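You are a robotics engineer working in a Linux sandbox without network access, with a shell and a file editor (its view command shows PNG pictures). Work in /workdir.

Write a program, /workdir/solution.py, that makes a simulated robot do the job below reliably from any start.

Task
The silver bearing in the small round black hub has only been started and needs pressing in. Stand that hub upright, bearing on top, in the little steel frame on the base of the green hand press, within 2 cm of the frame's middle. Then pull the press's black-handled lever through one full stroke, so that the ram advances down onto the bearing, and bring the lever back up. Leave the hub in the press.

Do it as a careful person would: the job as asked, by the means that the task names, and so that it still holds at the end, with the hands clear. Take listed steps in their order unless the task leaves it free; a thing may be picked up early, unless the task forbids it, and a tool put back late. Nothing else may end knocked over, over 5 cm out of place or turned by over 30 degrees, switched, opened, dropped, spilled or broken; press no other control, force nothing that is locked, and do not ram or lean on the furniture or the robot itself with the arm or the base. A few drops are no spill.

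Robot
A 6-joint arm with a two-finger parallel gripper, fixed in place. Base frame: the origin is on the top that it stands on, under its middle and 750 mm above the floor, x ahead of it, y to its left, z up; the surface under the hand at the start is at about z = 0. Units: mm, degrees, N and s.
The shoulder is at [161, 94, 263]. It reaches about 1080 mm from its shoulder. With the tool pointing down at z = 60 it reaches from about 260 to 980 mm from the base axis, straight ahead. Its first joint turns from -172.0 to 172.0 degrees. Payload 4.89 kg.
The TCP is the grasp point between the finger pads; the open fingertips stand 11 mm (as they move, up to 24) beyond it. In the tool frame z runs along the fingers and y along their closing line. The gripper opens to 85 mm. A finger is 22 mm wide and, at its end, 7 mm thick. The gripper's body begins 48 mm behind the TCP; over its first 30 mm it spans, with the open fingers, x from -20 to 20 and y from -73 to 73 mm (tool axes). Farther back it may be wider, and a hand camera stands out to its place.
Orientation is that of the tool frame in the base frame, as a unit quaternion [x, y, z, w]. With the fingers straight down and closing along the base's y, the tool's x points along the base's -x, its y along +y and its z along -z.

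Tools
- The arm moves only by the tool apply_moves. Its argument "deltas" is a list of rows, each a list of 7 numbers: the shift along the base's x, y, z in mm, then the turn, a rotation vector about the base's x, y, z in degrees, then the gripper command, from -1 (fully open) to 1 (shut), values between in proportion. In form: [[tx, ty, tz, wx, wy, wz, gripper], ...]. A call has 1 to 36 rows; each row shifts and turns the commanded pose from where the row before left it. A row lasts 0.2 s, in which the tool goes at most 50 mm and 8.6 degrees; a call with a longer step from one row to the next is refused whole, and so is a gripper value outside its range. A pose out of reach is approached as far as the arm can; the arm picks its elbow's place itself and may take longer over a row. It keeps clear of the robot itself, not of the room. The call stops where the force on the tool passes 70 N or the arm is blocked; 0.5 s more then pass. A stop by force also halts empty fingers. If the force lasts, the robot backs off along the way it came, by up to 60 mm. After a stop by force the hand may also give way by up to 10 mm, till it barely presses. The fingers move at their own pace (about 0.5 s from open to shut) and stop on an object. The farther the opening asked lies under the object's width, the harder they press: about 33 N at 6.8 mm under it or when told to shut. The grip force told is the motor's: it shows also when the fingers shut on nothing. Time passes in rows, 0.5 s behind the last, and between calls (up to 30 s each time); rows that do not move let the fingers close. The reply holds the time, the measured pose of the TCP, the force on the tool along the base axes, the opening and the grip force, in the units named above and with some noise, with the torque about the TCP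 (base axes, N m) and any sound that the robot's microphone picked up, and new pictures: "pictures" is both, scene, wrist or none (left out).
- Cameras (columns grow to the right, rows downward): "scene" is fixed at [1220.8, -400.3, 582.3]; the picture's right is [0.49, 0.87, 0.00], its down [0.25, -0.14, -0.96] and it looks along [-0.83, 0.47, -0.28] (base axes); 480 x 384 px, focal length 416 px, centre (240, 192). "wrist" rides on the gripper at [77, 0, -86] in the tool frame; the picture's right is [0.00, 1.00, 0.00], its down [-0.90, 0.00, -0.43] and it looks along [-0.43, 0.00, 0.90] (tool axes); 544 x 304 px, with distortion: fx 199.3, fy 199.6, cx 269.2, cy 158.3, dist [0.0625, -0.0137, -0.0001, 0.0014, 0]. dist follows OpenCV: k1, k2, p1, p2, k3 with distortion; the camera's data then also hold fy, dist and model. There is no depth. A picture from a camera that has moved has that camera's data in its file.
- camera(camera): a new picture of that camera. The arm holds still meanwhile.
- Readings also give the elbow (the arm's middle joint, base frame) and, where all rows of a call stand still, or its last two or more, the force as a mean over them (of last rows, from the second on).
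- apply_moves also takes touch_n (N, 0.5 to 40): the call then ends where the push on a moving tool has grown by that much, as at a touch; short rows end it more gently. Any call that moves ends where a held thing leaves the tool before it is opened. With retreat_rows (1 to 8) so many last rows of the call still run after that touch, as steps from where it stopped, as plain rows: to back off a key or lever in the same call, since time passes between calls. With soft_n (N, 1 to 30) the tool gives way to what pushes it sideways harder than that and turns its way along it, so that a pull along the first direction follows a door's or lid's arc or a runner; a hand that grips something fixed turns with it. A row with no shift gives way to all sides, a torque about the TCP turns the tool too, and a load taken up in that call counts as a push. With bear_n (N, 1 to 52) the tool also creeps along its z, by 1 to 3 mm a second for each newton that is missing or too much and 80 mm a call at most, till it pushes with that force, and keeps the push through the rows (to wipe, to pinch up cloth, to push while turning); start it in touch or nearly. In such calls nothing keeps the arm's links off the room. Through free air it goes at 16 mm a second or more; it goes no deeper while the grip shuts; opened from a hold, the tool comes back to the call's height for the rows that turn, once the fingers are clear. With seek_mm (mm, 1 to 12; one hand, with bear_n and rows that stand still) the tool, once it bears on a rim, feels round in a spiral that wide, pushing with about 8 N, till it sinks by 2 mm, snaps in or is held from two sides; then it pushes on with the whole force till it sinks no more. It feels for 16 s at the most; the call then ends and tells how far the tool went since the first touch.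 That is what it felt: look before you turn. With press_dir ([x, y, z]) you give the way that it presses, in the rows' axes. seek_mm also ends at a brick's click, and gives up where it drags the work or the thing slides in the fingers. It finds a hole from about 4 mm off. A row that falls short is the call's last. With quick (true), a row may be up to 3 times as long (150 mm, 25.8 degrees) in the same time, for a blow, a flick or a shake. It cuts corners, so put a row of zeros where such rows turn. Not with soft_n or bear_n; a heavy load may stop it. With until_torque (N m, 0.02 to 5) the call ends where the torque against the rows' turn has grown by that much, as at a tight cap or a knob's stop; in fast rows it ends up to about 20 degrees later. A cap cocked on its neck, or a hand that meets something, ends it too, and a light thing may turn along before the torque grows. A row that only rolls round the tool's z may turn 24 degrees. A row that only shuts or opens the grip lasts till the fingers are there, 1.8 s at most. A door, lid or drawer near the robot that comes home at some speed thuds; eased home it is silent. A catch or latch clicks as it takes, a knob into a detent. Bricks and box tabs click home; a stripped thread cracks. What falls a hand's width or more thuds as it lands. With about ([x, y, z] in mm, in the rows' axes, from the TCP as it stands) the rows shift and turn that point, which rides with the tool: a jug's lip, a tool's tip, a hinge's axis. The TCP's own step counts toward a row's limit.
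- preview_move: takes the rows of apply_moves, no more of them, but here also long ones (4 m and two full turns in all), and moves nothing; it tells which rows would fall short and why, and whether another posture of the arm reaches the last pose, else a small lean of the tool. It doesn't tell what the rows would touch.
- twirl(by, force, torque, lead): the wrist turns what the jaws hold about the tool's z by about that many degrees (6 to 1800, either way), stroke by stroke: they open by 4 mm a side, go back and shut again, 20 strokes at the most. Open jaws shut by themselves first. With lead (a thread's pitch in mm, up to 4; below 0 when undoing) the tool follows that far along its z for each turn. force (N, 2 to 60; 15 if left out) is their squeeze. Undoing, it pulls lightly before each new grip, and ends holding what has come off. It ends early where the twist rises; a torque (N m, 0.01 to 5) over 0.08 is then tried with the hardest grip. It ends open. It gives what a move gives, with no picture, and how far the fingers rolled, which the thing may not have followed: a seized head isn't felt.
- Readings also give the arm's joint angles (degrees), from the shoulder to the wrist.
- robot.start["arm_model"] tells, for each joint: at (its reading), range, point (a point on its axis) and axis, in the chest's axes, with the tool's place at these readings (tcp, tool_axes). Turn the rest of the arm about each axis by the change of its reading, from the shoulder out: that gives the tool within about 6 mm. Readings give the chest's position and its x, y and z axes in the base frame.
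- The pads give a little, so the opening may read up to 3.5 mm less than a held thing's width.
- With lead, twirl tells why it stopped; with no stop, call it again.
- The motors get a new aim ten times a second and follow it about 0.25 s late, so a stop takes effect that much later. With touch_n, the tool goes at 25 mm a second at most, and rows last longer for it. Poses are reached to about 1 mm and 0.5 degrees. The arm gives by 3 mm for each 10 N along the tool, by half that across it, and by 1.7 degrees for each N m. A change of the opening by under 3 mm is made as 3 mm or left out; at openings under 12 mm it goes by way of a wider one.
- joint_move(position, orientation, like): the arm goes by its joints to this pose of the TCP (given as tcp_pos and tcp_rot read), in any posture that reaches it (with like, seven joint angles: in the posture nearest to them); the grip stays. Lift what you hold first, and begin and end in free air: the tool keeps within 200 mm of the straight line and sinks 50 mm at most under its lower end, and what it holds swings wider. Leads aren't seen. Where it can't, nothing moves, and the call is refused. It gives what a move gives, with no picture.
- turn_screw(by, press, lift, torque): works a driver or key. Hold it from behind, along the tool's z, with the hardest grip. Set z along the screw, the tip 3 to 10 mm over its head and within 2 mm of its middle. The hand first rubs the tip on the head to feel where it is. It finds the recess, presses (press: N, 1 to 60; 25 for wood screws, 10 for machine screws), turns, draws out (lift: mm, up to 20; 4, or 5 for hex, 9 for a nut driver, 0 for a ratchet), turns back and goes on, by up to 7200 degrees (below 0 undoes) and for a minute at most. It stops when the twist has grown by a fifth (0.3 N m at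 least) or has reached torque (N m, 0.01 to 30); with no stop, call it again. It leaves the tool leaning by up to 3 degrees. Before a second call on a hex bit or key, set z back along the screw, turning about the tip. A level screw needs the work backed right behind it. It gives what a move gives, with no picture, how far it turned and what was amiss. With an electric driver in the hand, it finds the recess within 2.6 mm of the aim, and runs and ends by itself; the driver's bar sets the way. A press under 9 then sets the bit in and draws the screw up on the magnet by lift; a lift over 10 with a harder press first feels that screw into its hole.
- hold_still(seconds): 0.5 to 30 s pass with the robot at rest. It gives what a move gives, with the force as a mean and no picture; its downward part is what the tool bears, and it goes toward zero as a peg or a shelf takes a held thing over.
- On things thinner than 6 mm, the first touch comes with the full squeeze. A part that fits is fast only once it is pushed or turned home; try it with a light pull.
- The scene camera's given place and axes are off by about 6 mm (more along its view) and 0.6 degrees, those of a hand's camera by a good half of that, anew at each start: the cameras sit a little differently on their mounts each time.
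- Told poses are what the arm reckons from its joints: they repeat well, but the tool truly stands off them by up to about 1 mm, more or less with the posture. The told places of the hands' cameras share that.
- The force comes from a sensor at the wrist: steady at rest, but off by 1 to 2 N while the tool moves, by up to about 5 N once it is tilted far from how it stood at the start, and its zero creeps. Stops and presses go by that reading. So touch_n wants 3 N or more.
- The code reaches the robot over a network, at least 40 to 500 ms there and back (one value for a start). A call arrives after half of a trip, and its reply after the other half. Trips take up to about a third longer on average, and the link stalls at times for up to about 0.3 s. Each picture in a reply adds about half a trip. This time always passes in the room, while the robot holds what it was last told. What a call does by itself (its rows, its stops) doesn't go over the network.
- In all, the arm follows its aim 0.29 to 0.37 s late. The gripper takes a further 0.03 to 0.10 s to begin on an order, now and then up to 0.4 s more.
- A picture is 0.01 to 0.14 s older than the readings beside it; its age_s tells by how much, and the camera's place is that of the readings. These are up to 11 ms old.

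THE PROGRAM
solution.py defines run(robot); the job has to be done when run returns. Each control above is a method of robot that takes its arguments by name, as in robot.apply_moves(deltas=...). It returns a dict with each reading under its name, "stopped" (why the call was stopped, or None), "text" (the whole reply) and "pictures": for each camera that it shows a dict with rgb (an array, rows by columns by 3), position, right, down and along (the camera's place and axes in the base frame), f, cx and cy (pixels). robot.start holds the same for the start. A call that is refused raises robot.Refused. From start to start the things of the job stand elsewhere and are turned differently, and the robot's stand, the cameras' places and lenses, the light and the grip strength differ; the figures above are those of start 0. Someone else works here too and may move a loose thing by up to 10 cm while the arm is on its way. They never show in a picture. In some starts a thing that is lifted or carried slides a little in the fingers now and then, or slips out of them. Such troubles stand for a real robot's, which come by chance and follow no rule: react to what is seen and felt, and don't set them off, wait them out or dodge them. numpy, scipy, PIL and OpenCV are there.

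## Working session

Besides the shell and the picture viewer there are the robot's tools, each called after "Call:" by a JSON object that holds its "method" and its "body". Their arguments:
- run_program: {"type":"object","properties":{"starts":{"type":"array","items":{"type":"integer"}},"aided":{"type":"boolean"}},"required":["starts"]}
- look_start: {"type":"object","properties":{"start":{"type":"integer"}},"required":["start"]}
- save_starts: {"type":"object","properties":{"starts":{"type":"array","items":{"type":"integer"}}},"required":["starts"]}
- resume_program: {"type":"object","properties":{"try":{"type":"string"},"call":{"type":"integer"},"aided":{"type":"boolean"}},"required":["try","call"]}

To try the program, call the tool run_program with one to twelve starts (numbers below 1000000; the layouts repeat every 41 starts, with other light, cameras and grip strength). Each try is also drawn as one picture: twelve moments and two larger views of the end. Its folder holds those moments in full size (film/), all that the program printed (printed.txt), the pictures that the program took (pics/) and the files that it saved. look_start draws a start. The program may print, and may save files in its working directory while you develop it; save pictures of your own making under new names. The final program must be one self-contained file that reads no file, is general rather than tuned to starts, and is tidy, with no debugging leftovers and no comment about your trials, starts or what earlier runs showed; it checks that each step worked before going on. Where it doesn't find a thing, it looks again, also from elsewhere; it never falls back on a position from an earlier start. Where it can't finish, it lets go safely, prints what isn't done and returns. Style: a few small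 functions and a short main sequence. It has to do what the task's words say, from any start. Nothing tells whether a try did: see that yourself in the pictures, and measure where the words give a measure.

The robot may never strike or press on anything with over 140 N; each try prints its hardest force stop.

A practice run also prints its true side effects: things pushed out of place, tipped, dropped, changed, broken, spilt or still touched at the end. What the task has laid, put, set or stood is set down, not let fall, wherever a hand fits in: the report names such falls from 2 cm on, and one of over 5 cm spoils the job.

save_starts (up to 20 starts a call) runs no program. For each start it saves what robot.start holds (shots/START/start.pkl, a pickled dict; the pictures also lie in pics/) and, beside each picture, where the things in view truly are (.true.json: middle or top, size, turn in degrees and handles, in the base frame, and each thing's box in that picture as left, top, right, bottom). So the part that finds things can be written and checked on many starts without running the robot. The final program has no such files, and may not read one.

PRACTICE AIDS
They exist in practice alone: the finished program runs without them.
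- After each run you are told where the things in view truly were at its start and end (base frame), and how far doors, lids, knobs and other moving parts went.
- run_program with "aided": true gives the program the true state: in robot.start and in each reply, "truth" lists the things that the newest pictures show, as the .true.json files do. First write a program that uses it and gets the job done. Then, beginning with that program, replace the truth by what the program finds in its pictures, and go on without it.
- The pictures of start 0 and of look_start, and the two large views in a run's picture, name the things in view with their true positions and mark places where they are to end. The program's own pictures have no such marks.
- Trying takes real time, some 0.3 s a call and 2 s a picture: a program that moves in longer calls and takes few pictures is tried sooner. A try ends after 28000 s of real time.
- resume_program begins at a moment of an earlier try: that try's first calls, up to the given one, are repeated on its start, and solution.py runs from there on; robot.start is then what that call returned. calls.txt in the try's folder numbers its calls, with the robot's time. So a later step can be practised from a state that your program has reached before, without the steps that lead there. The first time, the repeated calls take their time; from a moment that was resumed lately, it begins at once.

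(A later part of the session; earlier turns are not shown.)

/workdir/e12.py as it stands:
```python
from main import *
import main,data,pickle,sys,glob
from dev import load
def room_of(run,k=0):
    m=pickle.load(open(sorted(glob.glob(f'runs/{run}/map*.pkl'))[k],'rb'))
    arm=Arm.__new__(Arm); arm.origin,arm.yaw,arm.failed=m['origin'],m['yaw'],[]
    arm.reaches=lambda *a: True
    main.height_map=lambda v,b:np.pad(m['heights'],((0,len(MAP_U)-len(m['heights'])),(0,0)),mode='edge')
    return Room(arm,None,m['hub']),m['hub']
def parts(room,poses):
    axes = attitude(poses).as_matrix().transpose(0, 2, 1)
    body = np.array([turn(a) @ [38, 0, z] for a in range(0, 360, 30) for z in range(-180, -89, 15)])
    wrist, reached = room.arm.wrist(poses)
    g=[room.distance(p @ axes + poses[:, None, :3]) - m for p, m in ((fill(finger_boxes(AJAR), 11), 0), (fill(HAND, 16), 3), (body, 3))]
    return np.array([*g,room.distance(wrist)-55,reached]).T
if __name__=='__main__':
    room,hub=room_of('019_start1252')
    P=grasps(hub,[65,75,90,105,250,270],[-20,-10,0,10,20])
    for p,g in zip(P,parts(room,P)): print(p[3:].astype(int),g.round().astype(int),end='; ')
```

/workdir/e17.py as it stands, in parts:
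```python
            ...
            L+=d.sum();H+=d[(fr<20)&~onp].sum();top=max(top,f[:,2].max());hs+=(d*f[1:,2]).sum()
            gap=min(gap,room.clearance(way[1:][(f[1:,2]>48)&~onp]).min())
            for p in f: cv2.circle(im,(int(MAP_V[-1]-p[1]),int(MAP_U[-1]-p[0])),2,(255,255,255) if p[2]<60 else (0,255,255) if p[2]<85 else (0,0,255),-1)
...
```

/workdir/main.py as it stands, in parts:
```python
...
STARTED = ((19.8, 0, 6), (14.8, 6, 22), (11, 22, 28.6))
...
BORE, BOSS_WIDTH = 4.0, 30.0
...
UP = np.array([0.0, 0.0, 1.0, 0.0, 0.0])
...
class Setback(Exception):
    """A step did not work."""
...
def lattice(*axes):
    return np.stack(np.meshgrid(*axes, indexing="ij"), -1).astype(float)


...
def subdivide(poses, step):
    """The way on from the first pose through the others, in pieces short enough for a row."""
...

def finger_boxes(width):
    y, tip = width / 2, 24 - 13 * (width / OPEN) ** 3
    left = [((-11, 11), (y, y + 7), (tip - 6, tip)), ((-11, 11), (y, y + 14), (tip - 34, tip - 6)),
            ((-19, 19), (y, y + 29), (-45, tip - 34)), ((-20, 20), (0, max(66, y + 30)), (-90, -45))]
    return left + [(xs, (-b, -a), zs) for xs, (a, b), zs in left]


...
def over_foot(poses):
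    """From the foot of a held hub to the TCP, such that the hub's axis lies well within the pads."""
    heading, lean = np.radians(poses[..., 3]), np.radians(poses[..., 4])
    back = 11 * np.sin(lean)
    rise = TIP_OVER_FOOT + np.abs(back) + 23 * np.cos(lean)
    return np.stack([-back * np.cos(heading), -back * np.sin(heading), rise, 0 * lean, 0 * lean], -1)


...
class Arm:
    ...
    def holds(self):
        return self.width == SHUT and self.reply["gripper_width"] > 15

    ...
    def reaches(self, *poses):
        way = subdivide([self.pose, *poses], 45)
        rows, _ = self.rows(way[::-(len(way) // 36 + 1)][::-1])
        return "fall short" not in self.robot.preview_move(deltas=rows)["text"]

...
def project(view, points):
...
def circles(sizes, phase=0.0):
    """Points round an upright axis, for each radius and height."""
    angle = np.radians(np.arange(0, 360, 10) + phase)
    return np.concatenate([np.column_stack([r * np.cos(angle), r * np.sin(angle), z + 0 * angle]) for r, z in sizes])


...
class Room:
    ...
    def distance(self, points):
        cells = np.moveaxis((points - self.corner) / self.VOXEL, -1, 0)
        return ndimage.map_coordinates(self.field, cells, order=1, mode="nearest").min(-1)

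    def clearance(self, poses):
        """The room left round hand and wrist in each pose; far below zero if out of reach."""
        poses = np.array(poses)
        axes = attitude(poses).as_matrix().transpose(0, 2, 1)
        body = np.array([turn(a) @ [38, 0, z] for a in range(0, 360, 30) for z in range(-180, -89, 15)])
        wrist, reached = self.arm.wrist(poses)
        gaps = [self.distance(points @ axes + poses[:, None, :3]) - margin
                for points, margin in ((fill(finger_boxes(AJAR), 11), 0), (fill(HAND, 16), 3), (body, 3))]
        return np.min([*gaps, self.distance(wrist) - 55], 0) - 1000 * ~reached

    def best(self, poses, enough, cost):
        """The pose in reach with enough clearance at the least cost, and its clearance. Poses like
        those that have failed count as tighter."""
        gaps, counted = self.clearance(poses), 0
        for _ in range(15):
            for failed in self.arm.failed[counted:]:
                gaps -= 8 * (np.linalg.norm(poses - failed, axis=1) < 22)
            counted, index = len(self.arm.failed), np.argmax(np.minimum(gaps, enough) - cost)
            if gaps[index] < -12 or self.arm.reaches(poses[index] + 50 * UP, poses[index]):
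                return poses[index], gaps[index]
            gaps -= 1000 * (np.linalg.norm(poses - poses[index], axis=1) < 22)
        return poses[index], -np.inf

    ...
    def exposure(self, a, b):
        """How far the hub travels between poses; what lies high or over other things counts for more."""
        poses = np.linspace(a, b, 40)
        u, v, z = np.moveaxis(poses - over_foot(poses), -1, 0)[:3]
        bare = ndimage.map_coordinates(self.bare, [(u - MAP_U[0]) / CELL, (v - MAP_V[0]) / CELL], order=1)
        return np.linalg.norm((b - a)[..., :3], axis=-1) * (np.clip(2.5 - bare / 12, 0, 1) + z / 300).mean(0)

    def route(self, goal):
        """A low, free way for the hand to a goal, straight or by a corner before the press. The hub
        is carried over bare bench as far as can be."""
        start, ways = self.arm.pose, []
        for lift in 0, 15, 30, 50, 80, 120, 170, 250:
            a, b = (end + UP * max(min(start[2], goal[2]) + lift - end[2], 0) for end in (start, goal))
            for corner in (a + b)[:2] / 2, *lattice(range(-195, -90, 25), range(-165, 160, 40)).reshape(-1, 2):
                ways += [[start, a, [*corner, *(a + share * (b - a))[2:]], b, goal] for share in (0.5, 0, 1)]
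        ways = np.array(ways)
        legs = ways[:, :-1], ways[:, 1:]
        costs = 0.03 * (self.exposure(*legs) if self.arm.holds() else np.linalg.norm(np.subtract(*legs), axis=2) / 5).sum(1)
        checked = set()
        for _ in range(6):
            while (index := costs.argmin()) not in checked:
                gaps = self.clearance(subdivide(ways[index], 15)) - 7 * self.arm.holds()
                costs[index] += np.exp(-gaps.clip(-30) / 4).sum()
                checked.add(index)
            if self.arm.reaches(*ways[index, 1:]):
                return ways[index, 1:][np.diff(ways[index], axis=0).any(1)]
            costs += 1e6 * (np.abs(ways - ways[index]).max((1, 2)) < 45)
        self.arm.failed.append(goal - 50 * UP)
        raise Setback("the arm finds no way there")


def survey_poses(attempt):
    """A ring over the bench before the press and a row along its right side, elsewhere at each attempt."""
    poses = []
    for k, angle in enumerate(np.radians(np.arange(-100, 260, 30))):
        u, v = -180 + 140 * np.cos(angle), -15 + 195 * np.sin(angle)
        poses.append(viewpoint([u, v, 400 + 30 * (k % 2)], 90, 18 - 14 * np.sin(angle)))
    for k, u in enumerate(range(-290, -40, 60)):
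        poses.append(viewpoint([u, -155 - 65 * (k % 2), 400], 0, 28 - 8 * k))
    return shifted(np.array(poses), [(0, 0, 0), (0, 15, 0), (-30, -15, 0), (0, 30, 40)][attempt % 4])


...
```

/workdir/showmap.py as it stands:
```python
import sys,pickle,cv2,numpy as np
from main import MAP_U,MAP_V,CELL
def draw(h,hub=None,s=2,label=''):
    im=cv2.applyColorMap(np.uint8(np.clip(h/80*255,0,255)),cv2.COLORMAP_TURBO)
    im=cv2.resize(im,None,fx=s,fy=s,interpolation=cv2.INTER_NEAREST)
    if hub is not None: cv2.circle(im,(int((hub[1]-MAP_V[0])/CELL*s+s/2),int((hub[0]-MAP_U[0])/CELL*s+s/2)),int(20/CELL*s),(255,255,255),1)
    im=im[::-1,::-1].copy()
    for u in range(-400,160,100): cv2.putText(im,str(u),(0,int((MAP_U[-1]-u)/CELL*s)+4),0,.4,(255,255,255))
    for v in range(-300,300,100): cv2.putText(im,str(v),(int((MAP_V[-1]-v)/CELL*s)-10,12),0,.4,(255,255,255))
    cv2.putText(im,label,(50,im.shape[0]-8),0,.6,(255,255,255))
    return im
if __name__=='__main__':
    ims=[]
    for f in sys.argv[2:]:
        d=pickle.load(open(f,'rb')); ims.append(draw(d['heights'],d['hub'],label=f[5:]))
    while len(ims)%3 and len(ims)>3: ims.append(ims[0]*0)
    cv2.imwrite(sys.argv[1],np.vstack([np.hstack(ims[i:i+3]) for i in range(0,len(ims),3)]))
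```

View /workdir/tmp/routes.jpg

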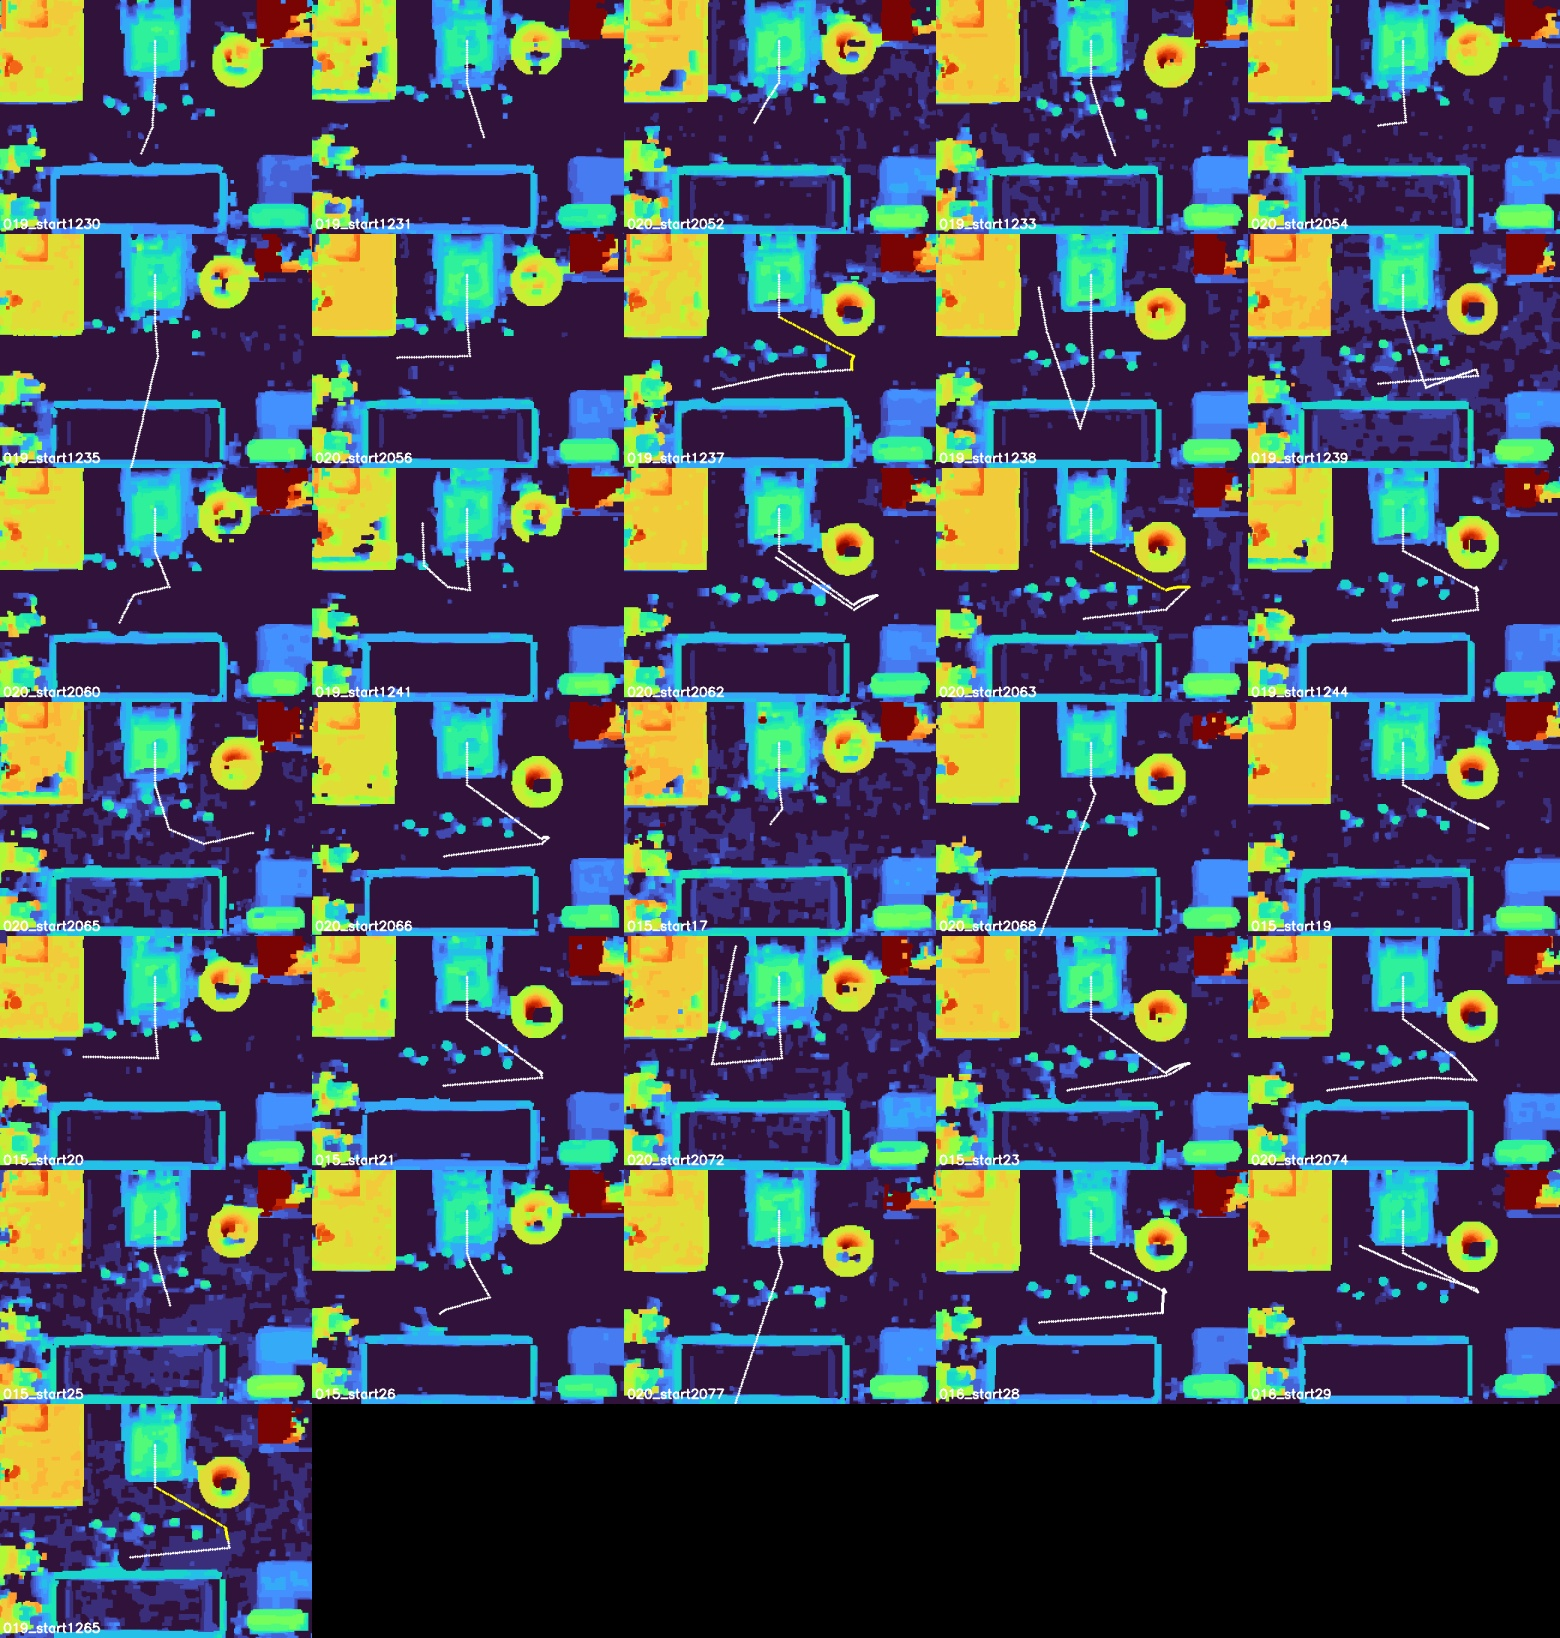

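```bash
cd /workdir; python3 - <<'E'
s=open('main.py').read()
s=s.replace('''"""The room left round hand and wrist in each pose; far below zero if out of reach."""
        poses = np.array(poses)
''','''"""For each pose: the room left round hand and wrist, and whether the joints reach it."""
''')
s=s.replace("self.distance(wrist) - 55], 0) - 1000 * ~reached","self.distance(wrist) - 55], 0), reached")
s=s.replace('''        gaps, counted = self.clearance(poses), 0
''','''        gaps, reached = self.clearance(poses)
        gaps, counted = gaps - 1000 * ~reached, 0
''')
a=s.index('    def route(self'); b=s.index('def survey_poses')
s=s[:a]+'''    def tightness(self, way):
        poses = np.array(subdivide(way, 15))
        gaps, reached = self.clearance(poses)
        if self.arm.holds():
            flanges = (poses - over_foot(poses))[:, None, :3] + circles([STARTED[0][:2], (BORE, 0)])
            gaps = np.minimum(gaps - 4, self.distance(flanges))
        return np.sum(np.exp(-gaps / 4) + 5 * ~reached)

    def route(self, goal):
        """A low, free way for the hand to a goal. The hub is carried over bare bench as far as can be."""
        ways, weighed = ways_between(self.arm.pose, goal), set()
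        a, b = ways[:, :-1], ways[:, 1:]
        costs = 0.03 * np.sum(self.exposure(a, b) if self.arm.holds() else np.linalg.norm(b - a, axis=2) / 5, 1)
        for _ in range(8):
            while (index := costs.argmin()) not in weighed:
                costs[index] += self.tightness(ways[index])
                weighed.add(index)
            if self.arm.reaches(*b[index]):
                return b[index][(a != b)[index].any(1)]
            costs += 1e6 * (np.abs(ways - ways[index]).max((1, 2)) < 45)
        self.arm.failed.append(goal - 50 * UP)
        raise Setback("the arm finds no way there")


'''+s[b:]
s=s.replace('''def finger_boxes(width):''','''def ways_between(start, goal):
    """Ways of five poses, at several heights: straight, or by a corner before the press."""
    ways, corners = [], [(start + goal)[:2] / 2, *lattice(range(-195, -90, 25), range(-165, 160, 40)).reshape(-1, 2)]
    for lift in 0, 15, 30, 50, 80, 120, 170, 250:
        a, b = (end + UP * max(min(start[2], goal[2]) + lift - end[2], 0) for end in (start, goal))
        ways += [[start, a, [*corner, *turned[2:]], b, goal] for corner in corners for turned in ((a + b) / 2, a, b)]
    return np.array(ways)


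def finger_boxes(width):''')
open('main.py','w').write(s)
E
sed -i 's/room.clearance(way\[1:\]\[(f\[1:,2\]>48)&~onp\]).min()/room.clearance(way[1:][(f[1:,2]>48)\&~onp])[0].min()/' e17.py; python3 e17.py | tail -1; grep -l "tilt\|), 1[0-9][0-9])" /dev/null; for r in runs/*/log.txt; do t=$(grep -o "\], [0-9]*)\] |" $r | grep -o "[0-9]\+" | sort -n | uniq -c | awk '$2>40{printf "%s:%s ",$2,$1}'); [ -n "$t" ] && echo $r $t; done
```

```text
mean len, over clutter, top, mean h, gap, s [337.1  83.8  53.2  51.6  23.4   1.5]
runs/012_start7/log.txt 126:90
runs/012_start9/log.txt 126:100
runs/020_start2072/log.txt 113:117
runs/020_start2074/log.txt 180:114
```

```bash
cd /workdir; cat > e18.py <<'E'
from main import *
import data
rows=[]
for run in '012_start7','012_start9','020_start2072','020_start2074':
    arm,P=data.run(run)
    P=[p for p in P if p['tilt'] and p['tilt']>40][:22]
    ims=[]
    for p in P[::2][:10]:
        c=project(p['view'],p['foot']+[0,0,11]); im=cv2.getRectSubPix(np.uint8(p['raw']['rgb']),(50,50),tuple(map(float,c)))
        ims.append(cv2.resize(np.uint8(255*(im[...,::-1]/255)**.7),None,fx=3,fy=3,interpolation=cv2.INTER_CUBIC))
    rows.append(np.hstack(ims)); print(run,P[0]['foot'].round(),P[-1]['foot'].round())
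cv2.imwrite('tmp/t.jpg',np.vstack(rows))
E
python3 e18.py
```

```text
012_start7 [-89. -93.   8.] [-89. -93.   8.]
012_start9 [-81. -34.   8.] [-81. -34.   8.]
020_start2072 [134.  70.   8.] [134.  70.   8.]
020_start2074 [-167.  -74.    6.] [-167.  -74.    6.]
```

View /workdir/tmp/t.jpg

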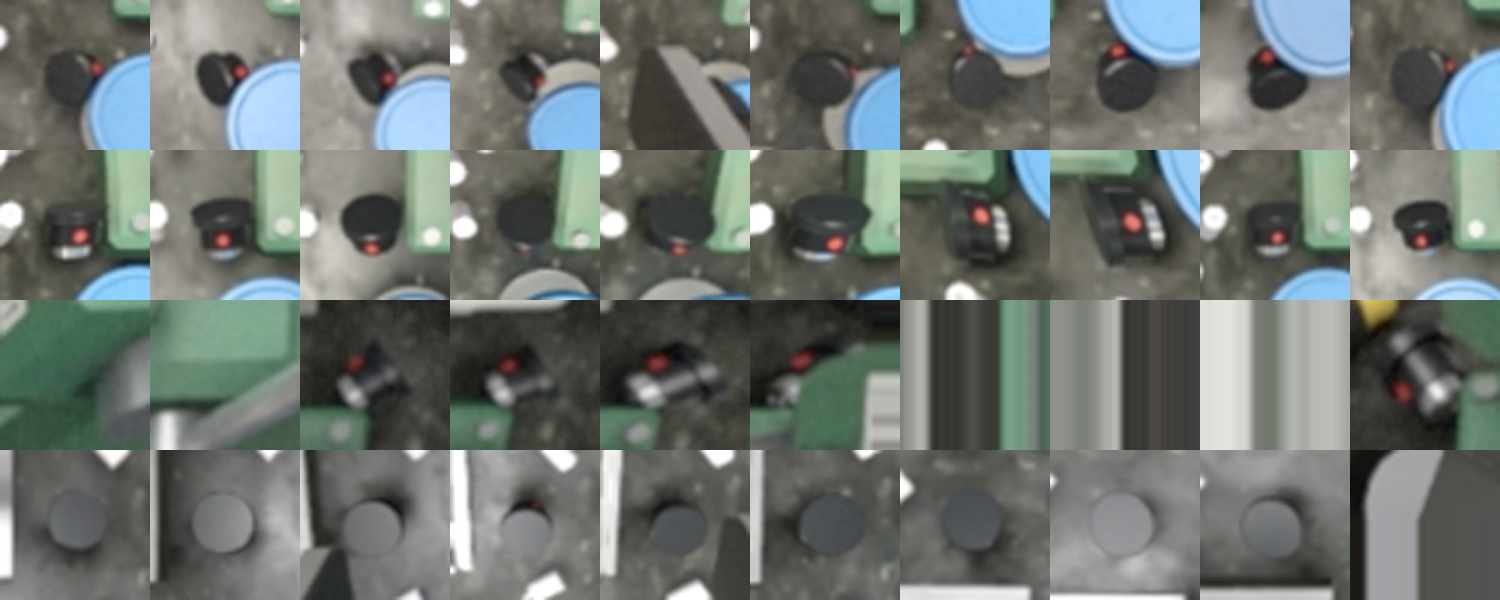

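```bash
cd /workdir; cat main.py wrap.py > solution.py; cp main.py main_v6.py; cat sm.sh; python3 -c "print([41*70+k for k in (7,9,12,13,14,16,19,21,28,29)])"
```

```text
# one-line summaries: find score, gaps of chosen grasps, rests, pull angle, last pressed fits
for r in runs/$1_*; do echo "${r#runs/*_start} f$(grep ^find_press $r/log.txt | grep -o 'score [0-9.]*' | cut -c7-) gaps $(grep -B1 '^choose_grasp' <(grep -v '^   #' $r/log.txt) | grep -o 'gap [-0-9.inf]*' | cut -c5- | tr '\n' ' ')| rests $(grep ^lower $r/log.txt | awk '{printf "%.0f ",$2}')| $(grep ^pull $r/log.txt | cut -c6-) $(grep '^fit_hub 2' $r/log.txt | grep -o 'worth [0-9.]*' | cut -c7- | tr '\n' ' ')"; done
[2877, 2879, 2882, 2883, 2884, 2886, 2889, 2891, 2898, 2899]
```

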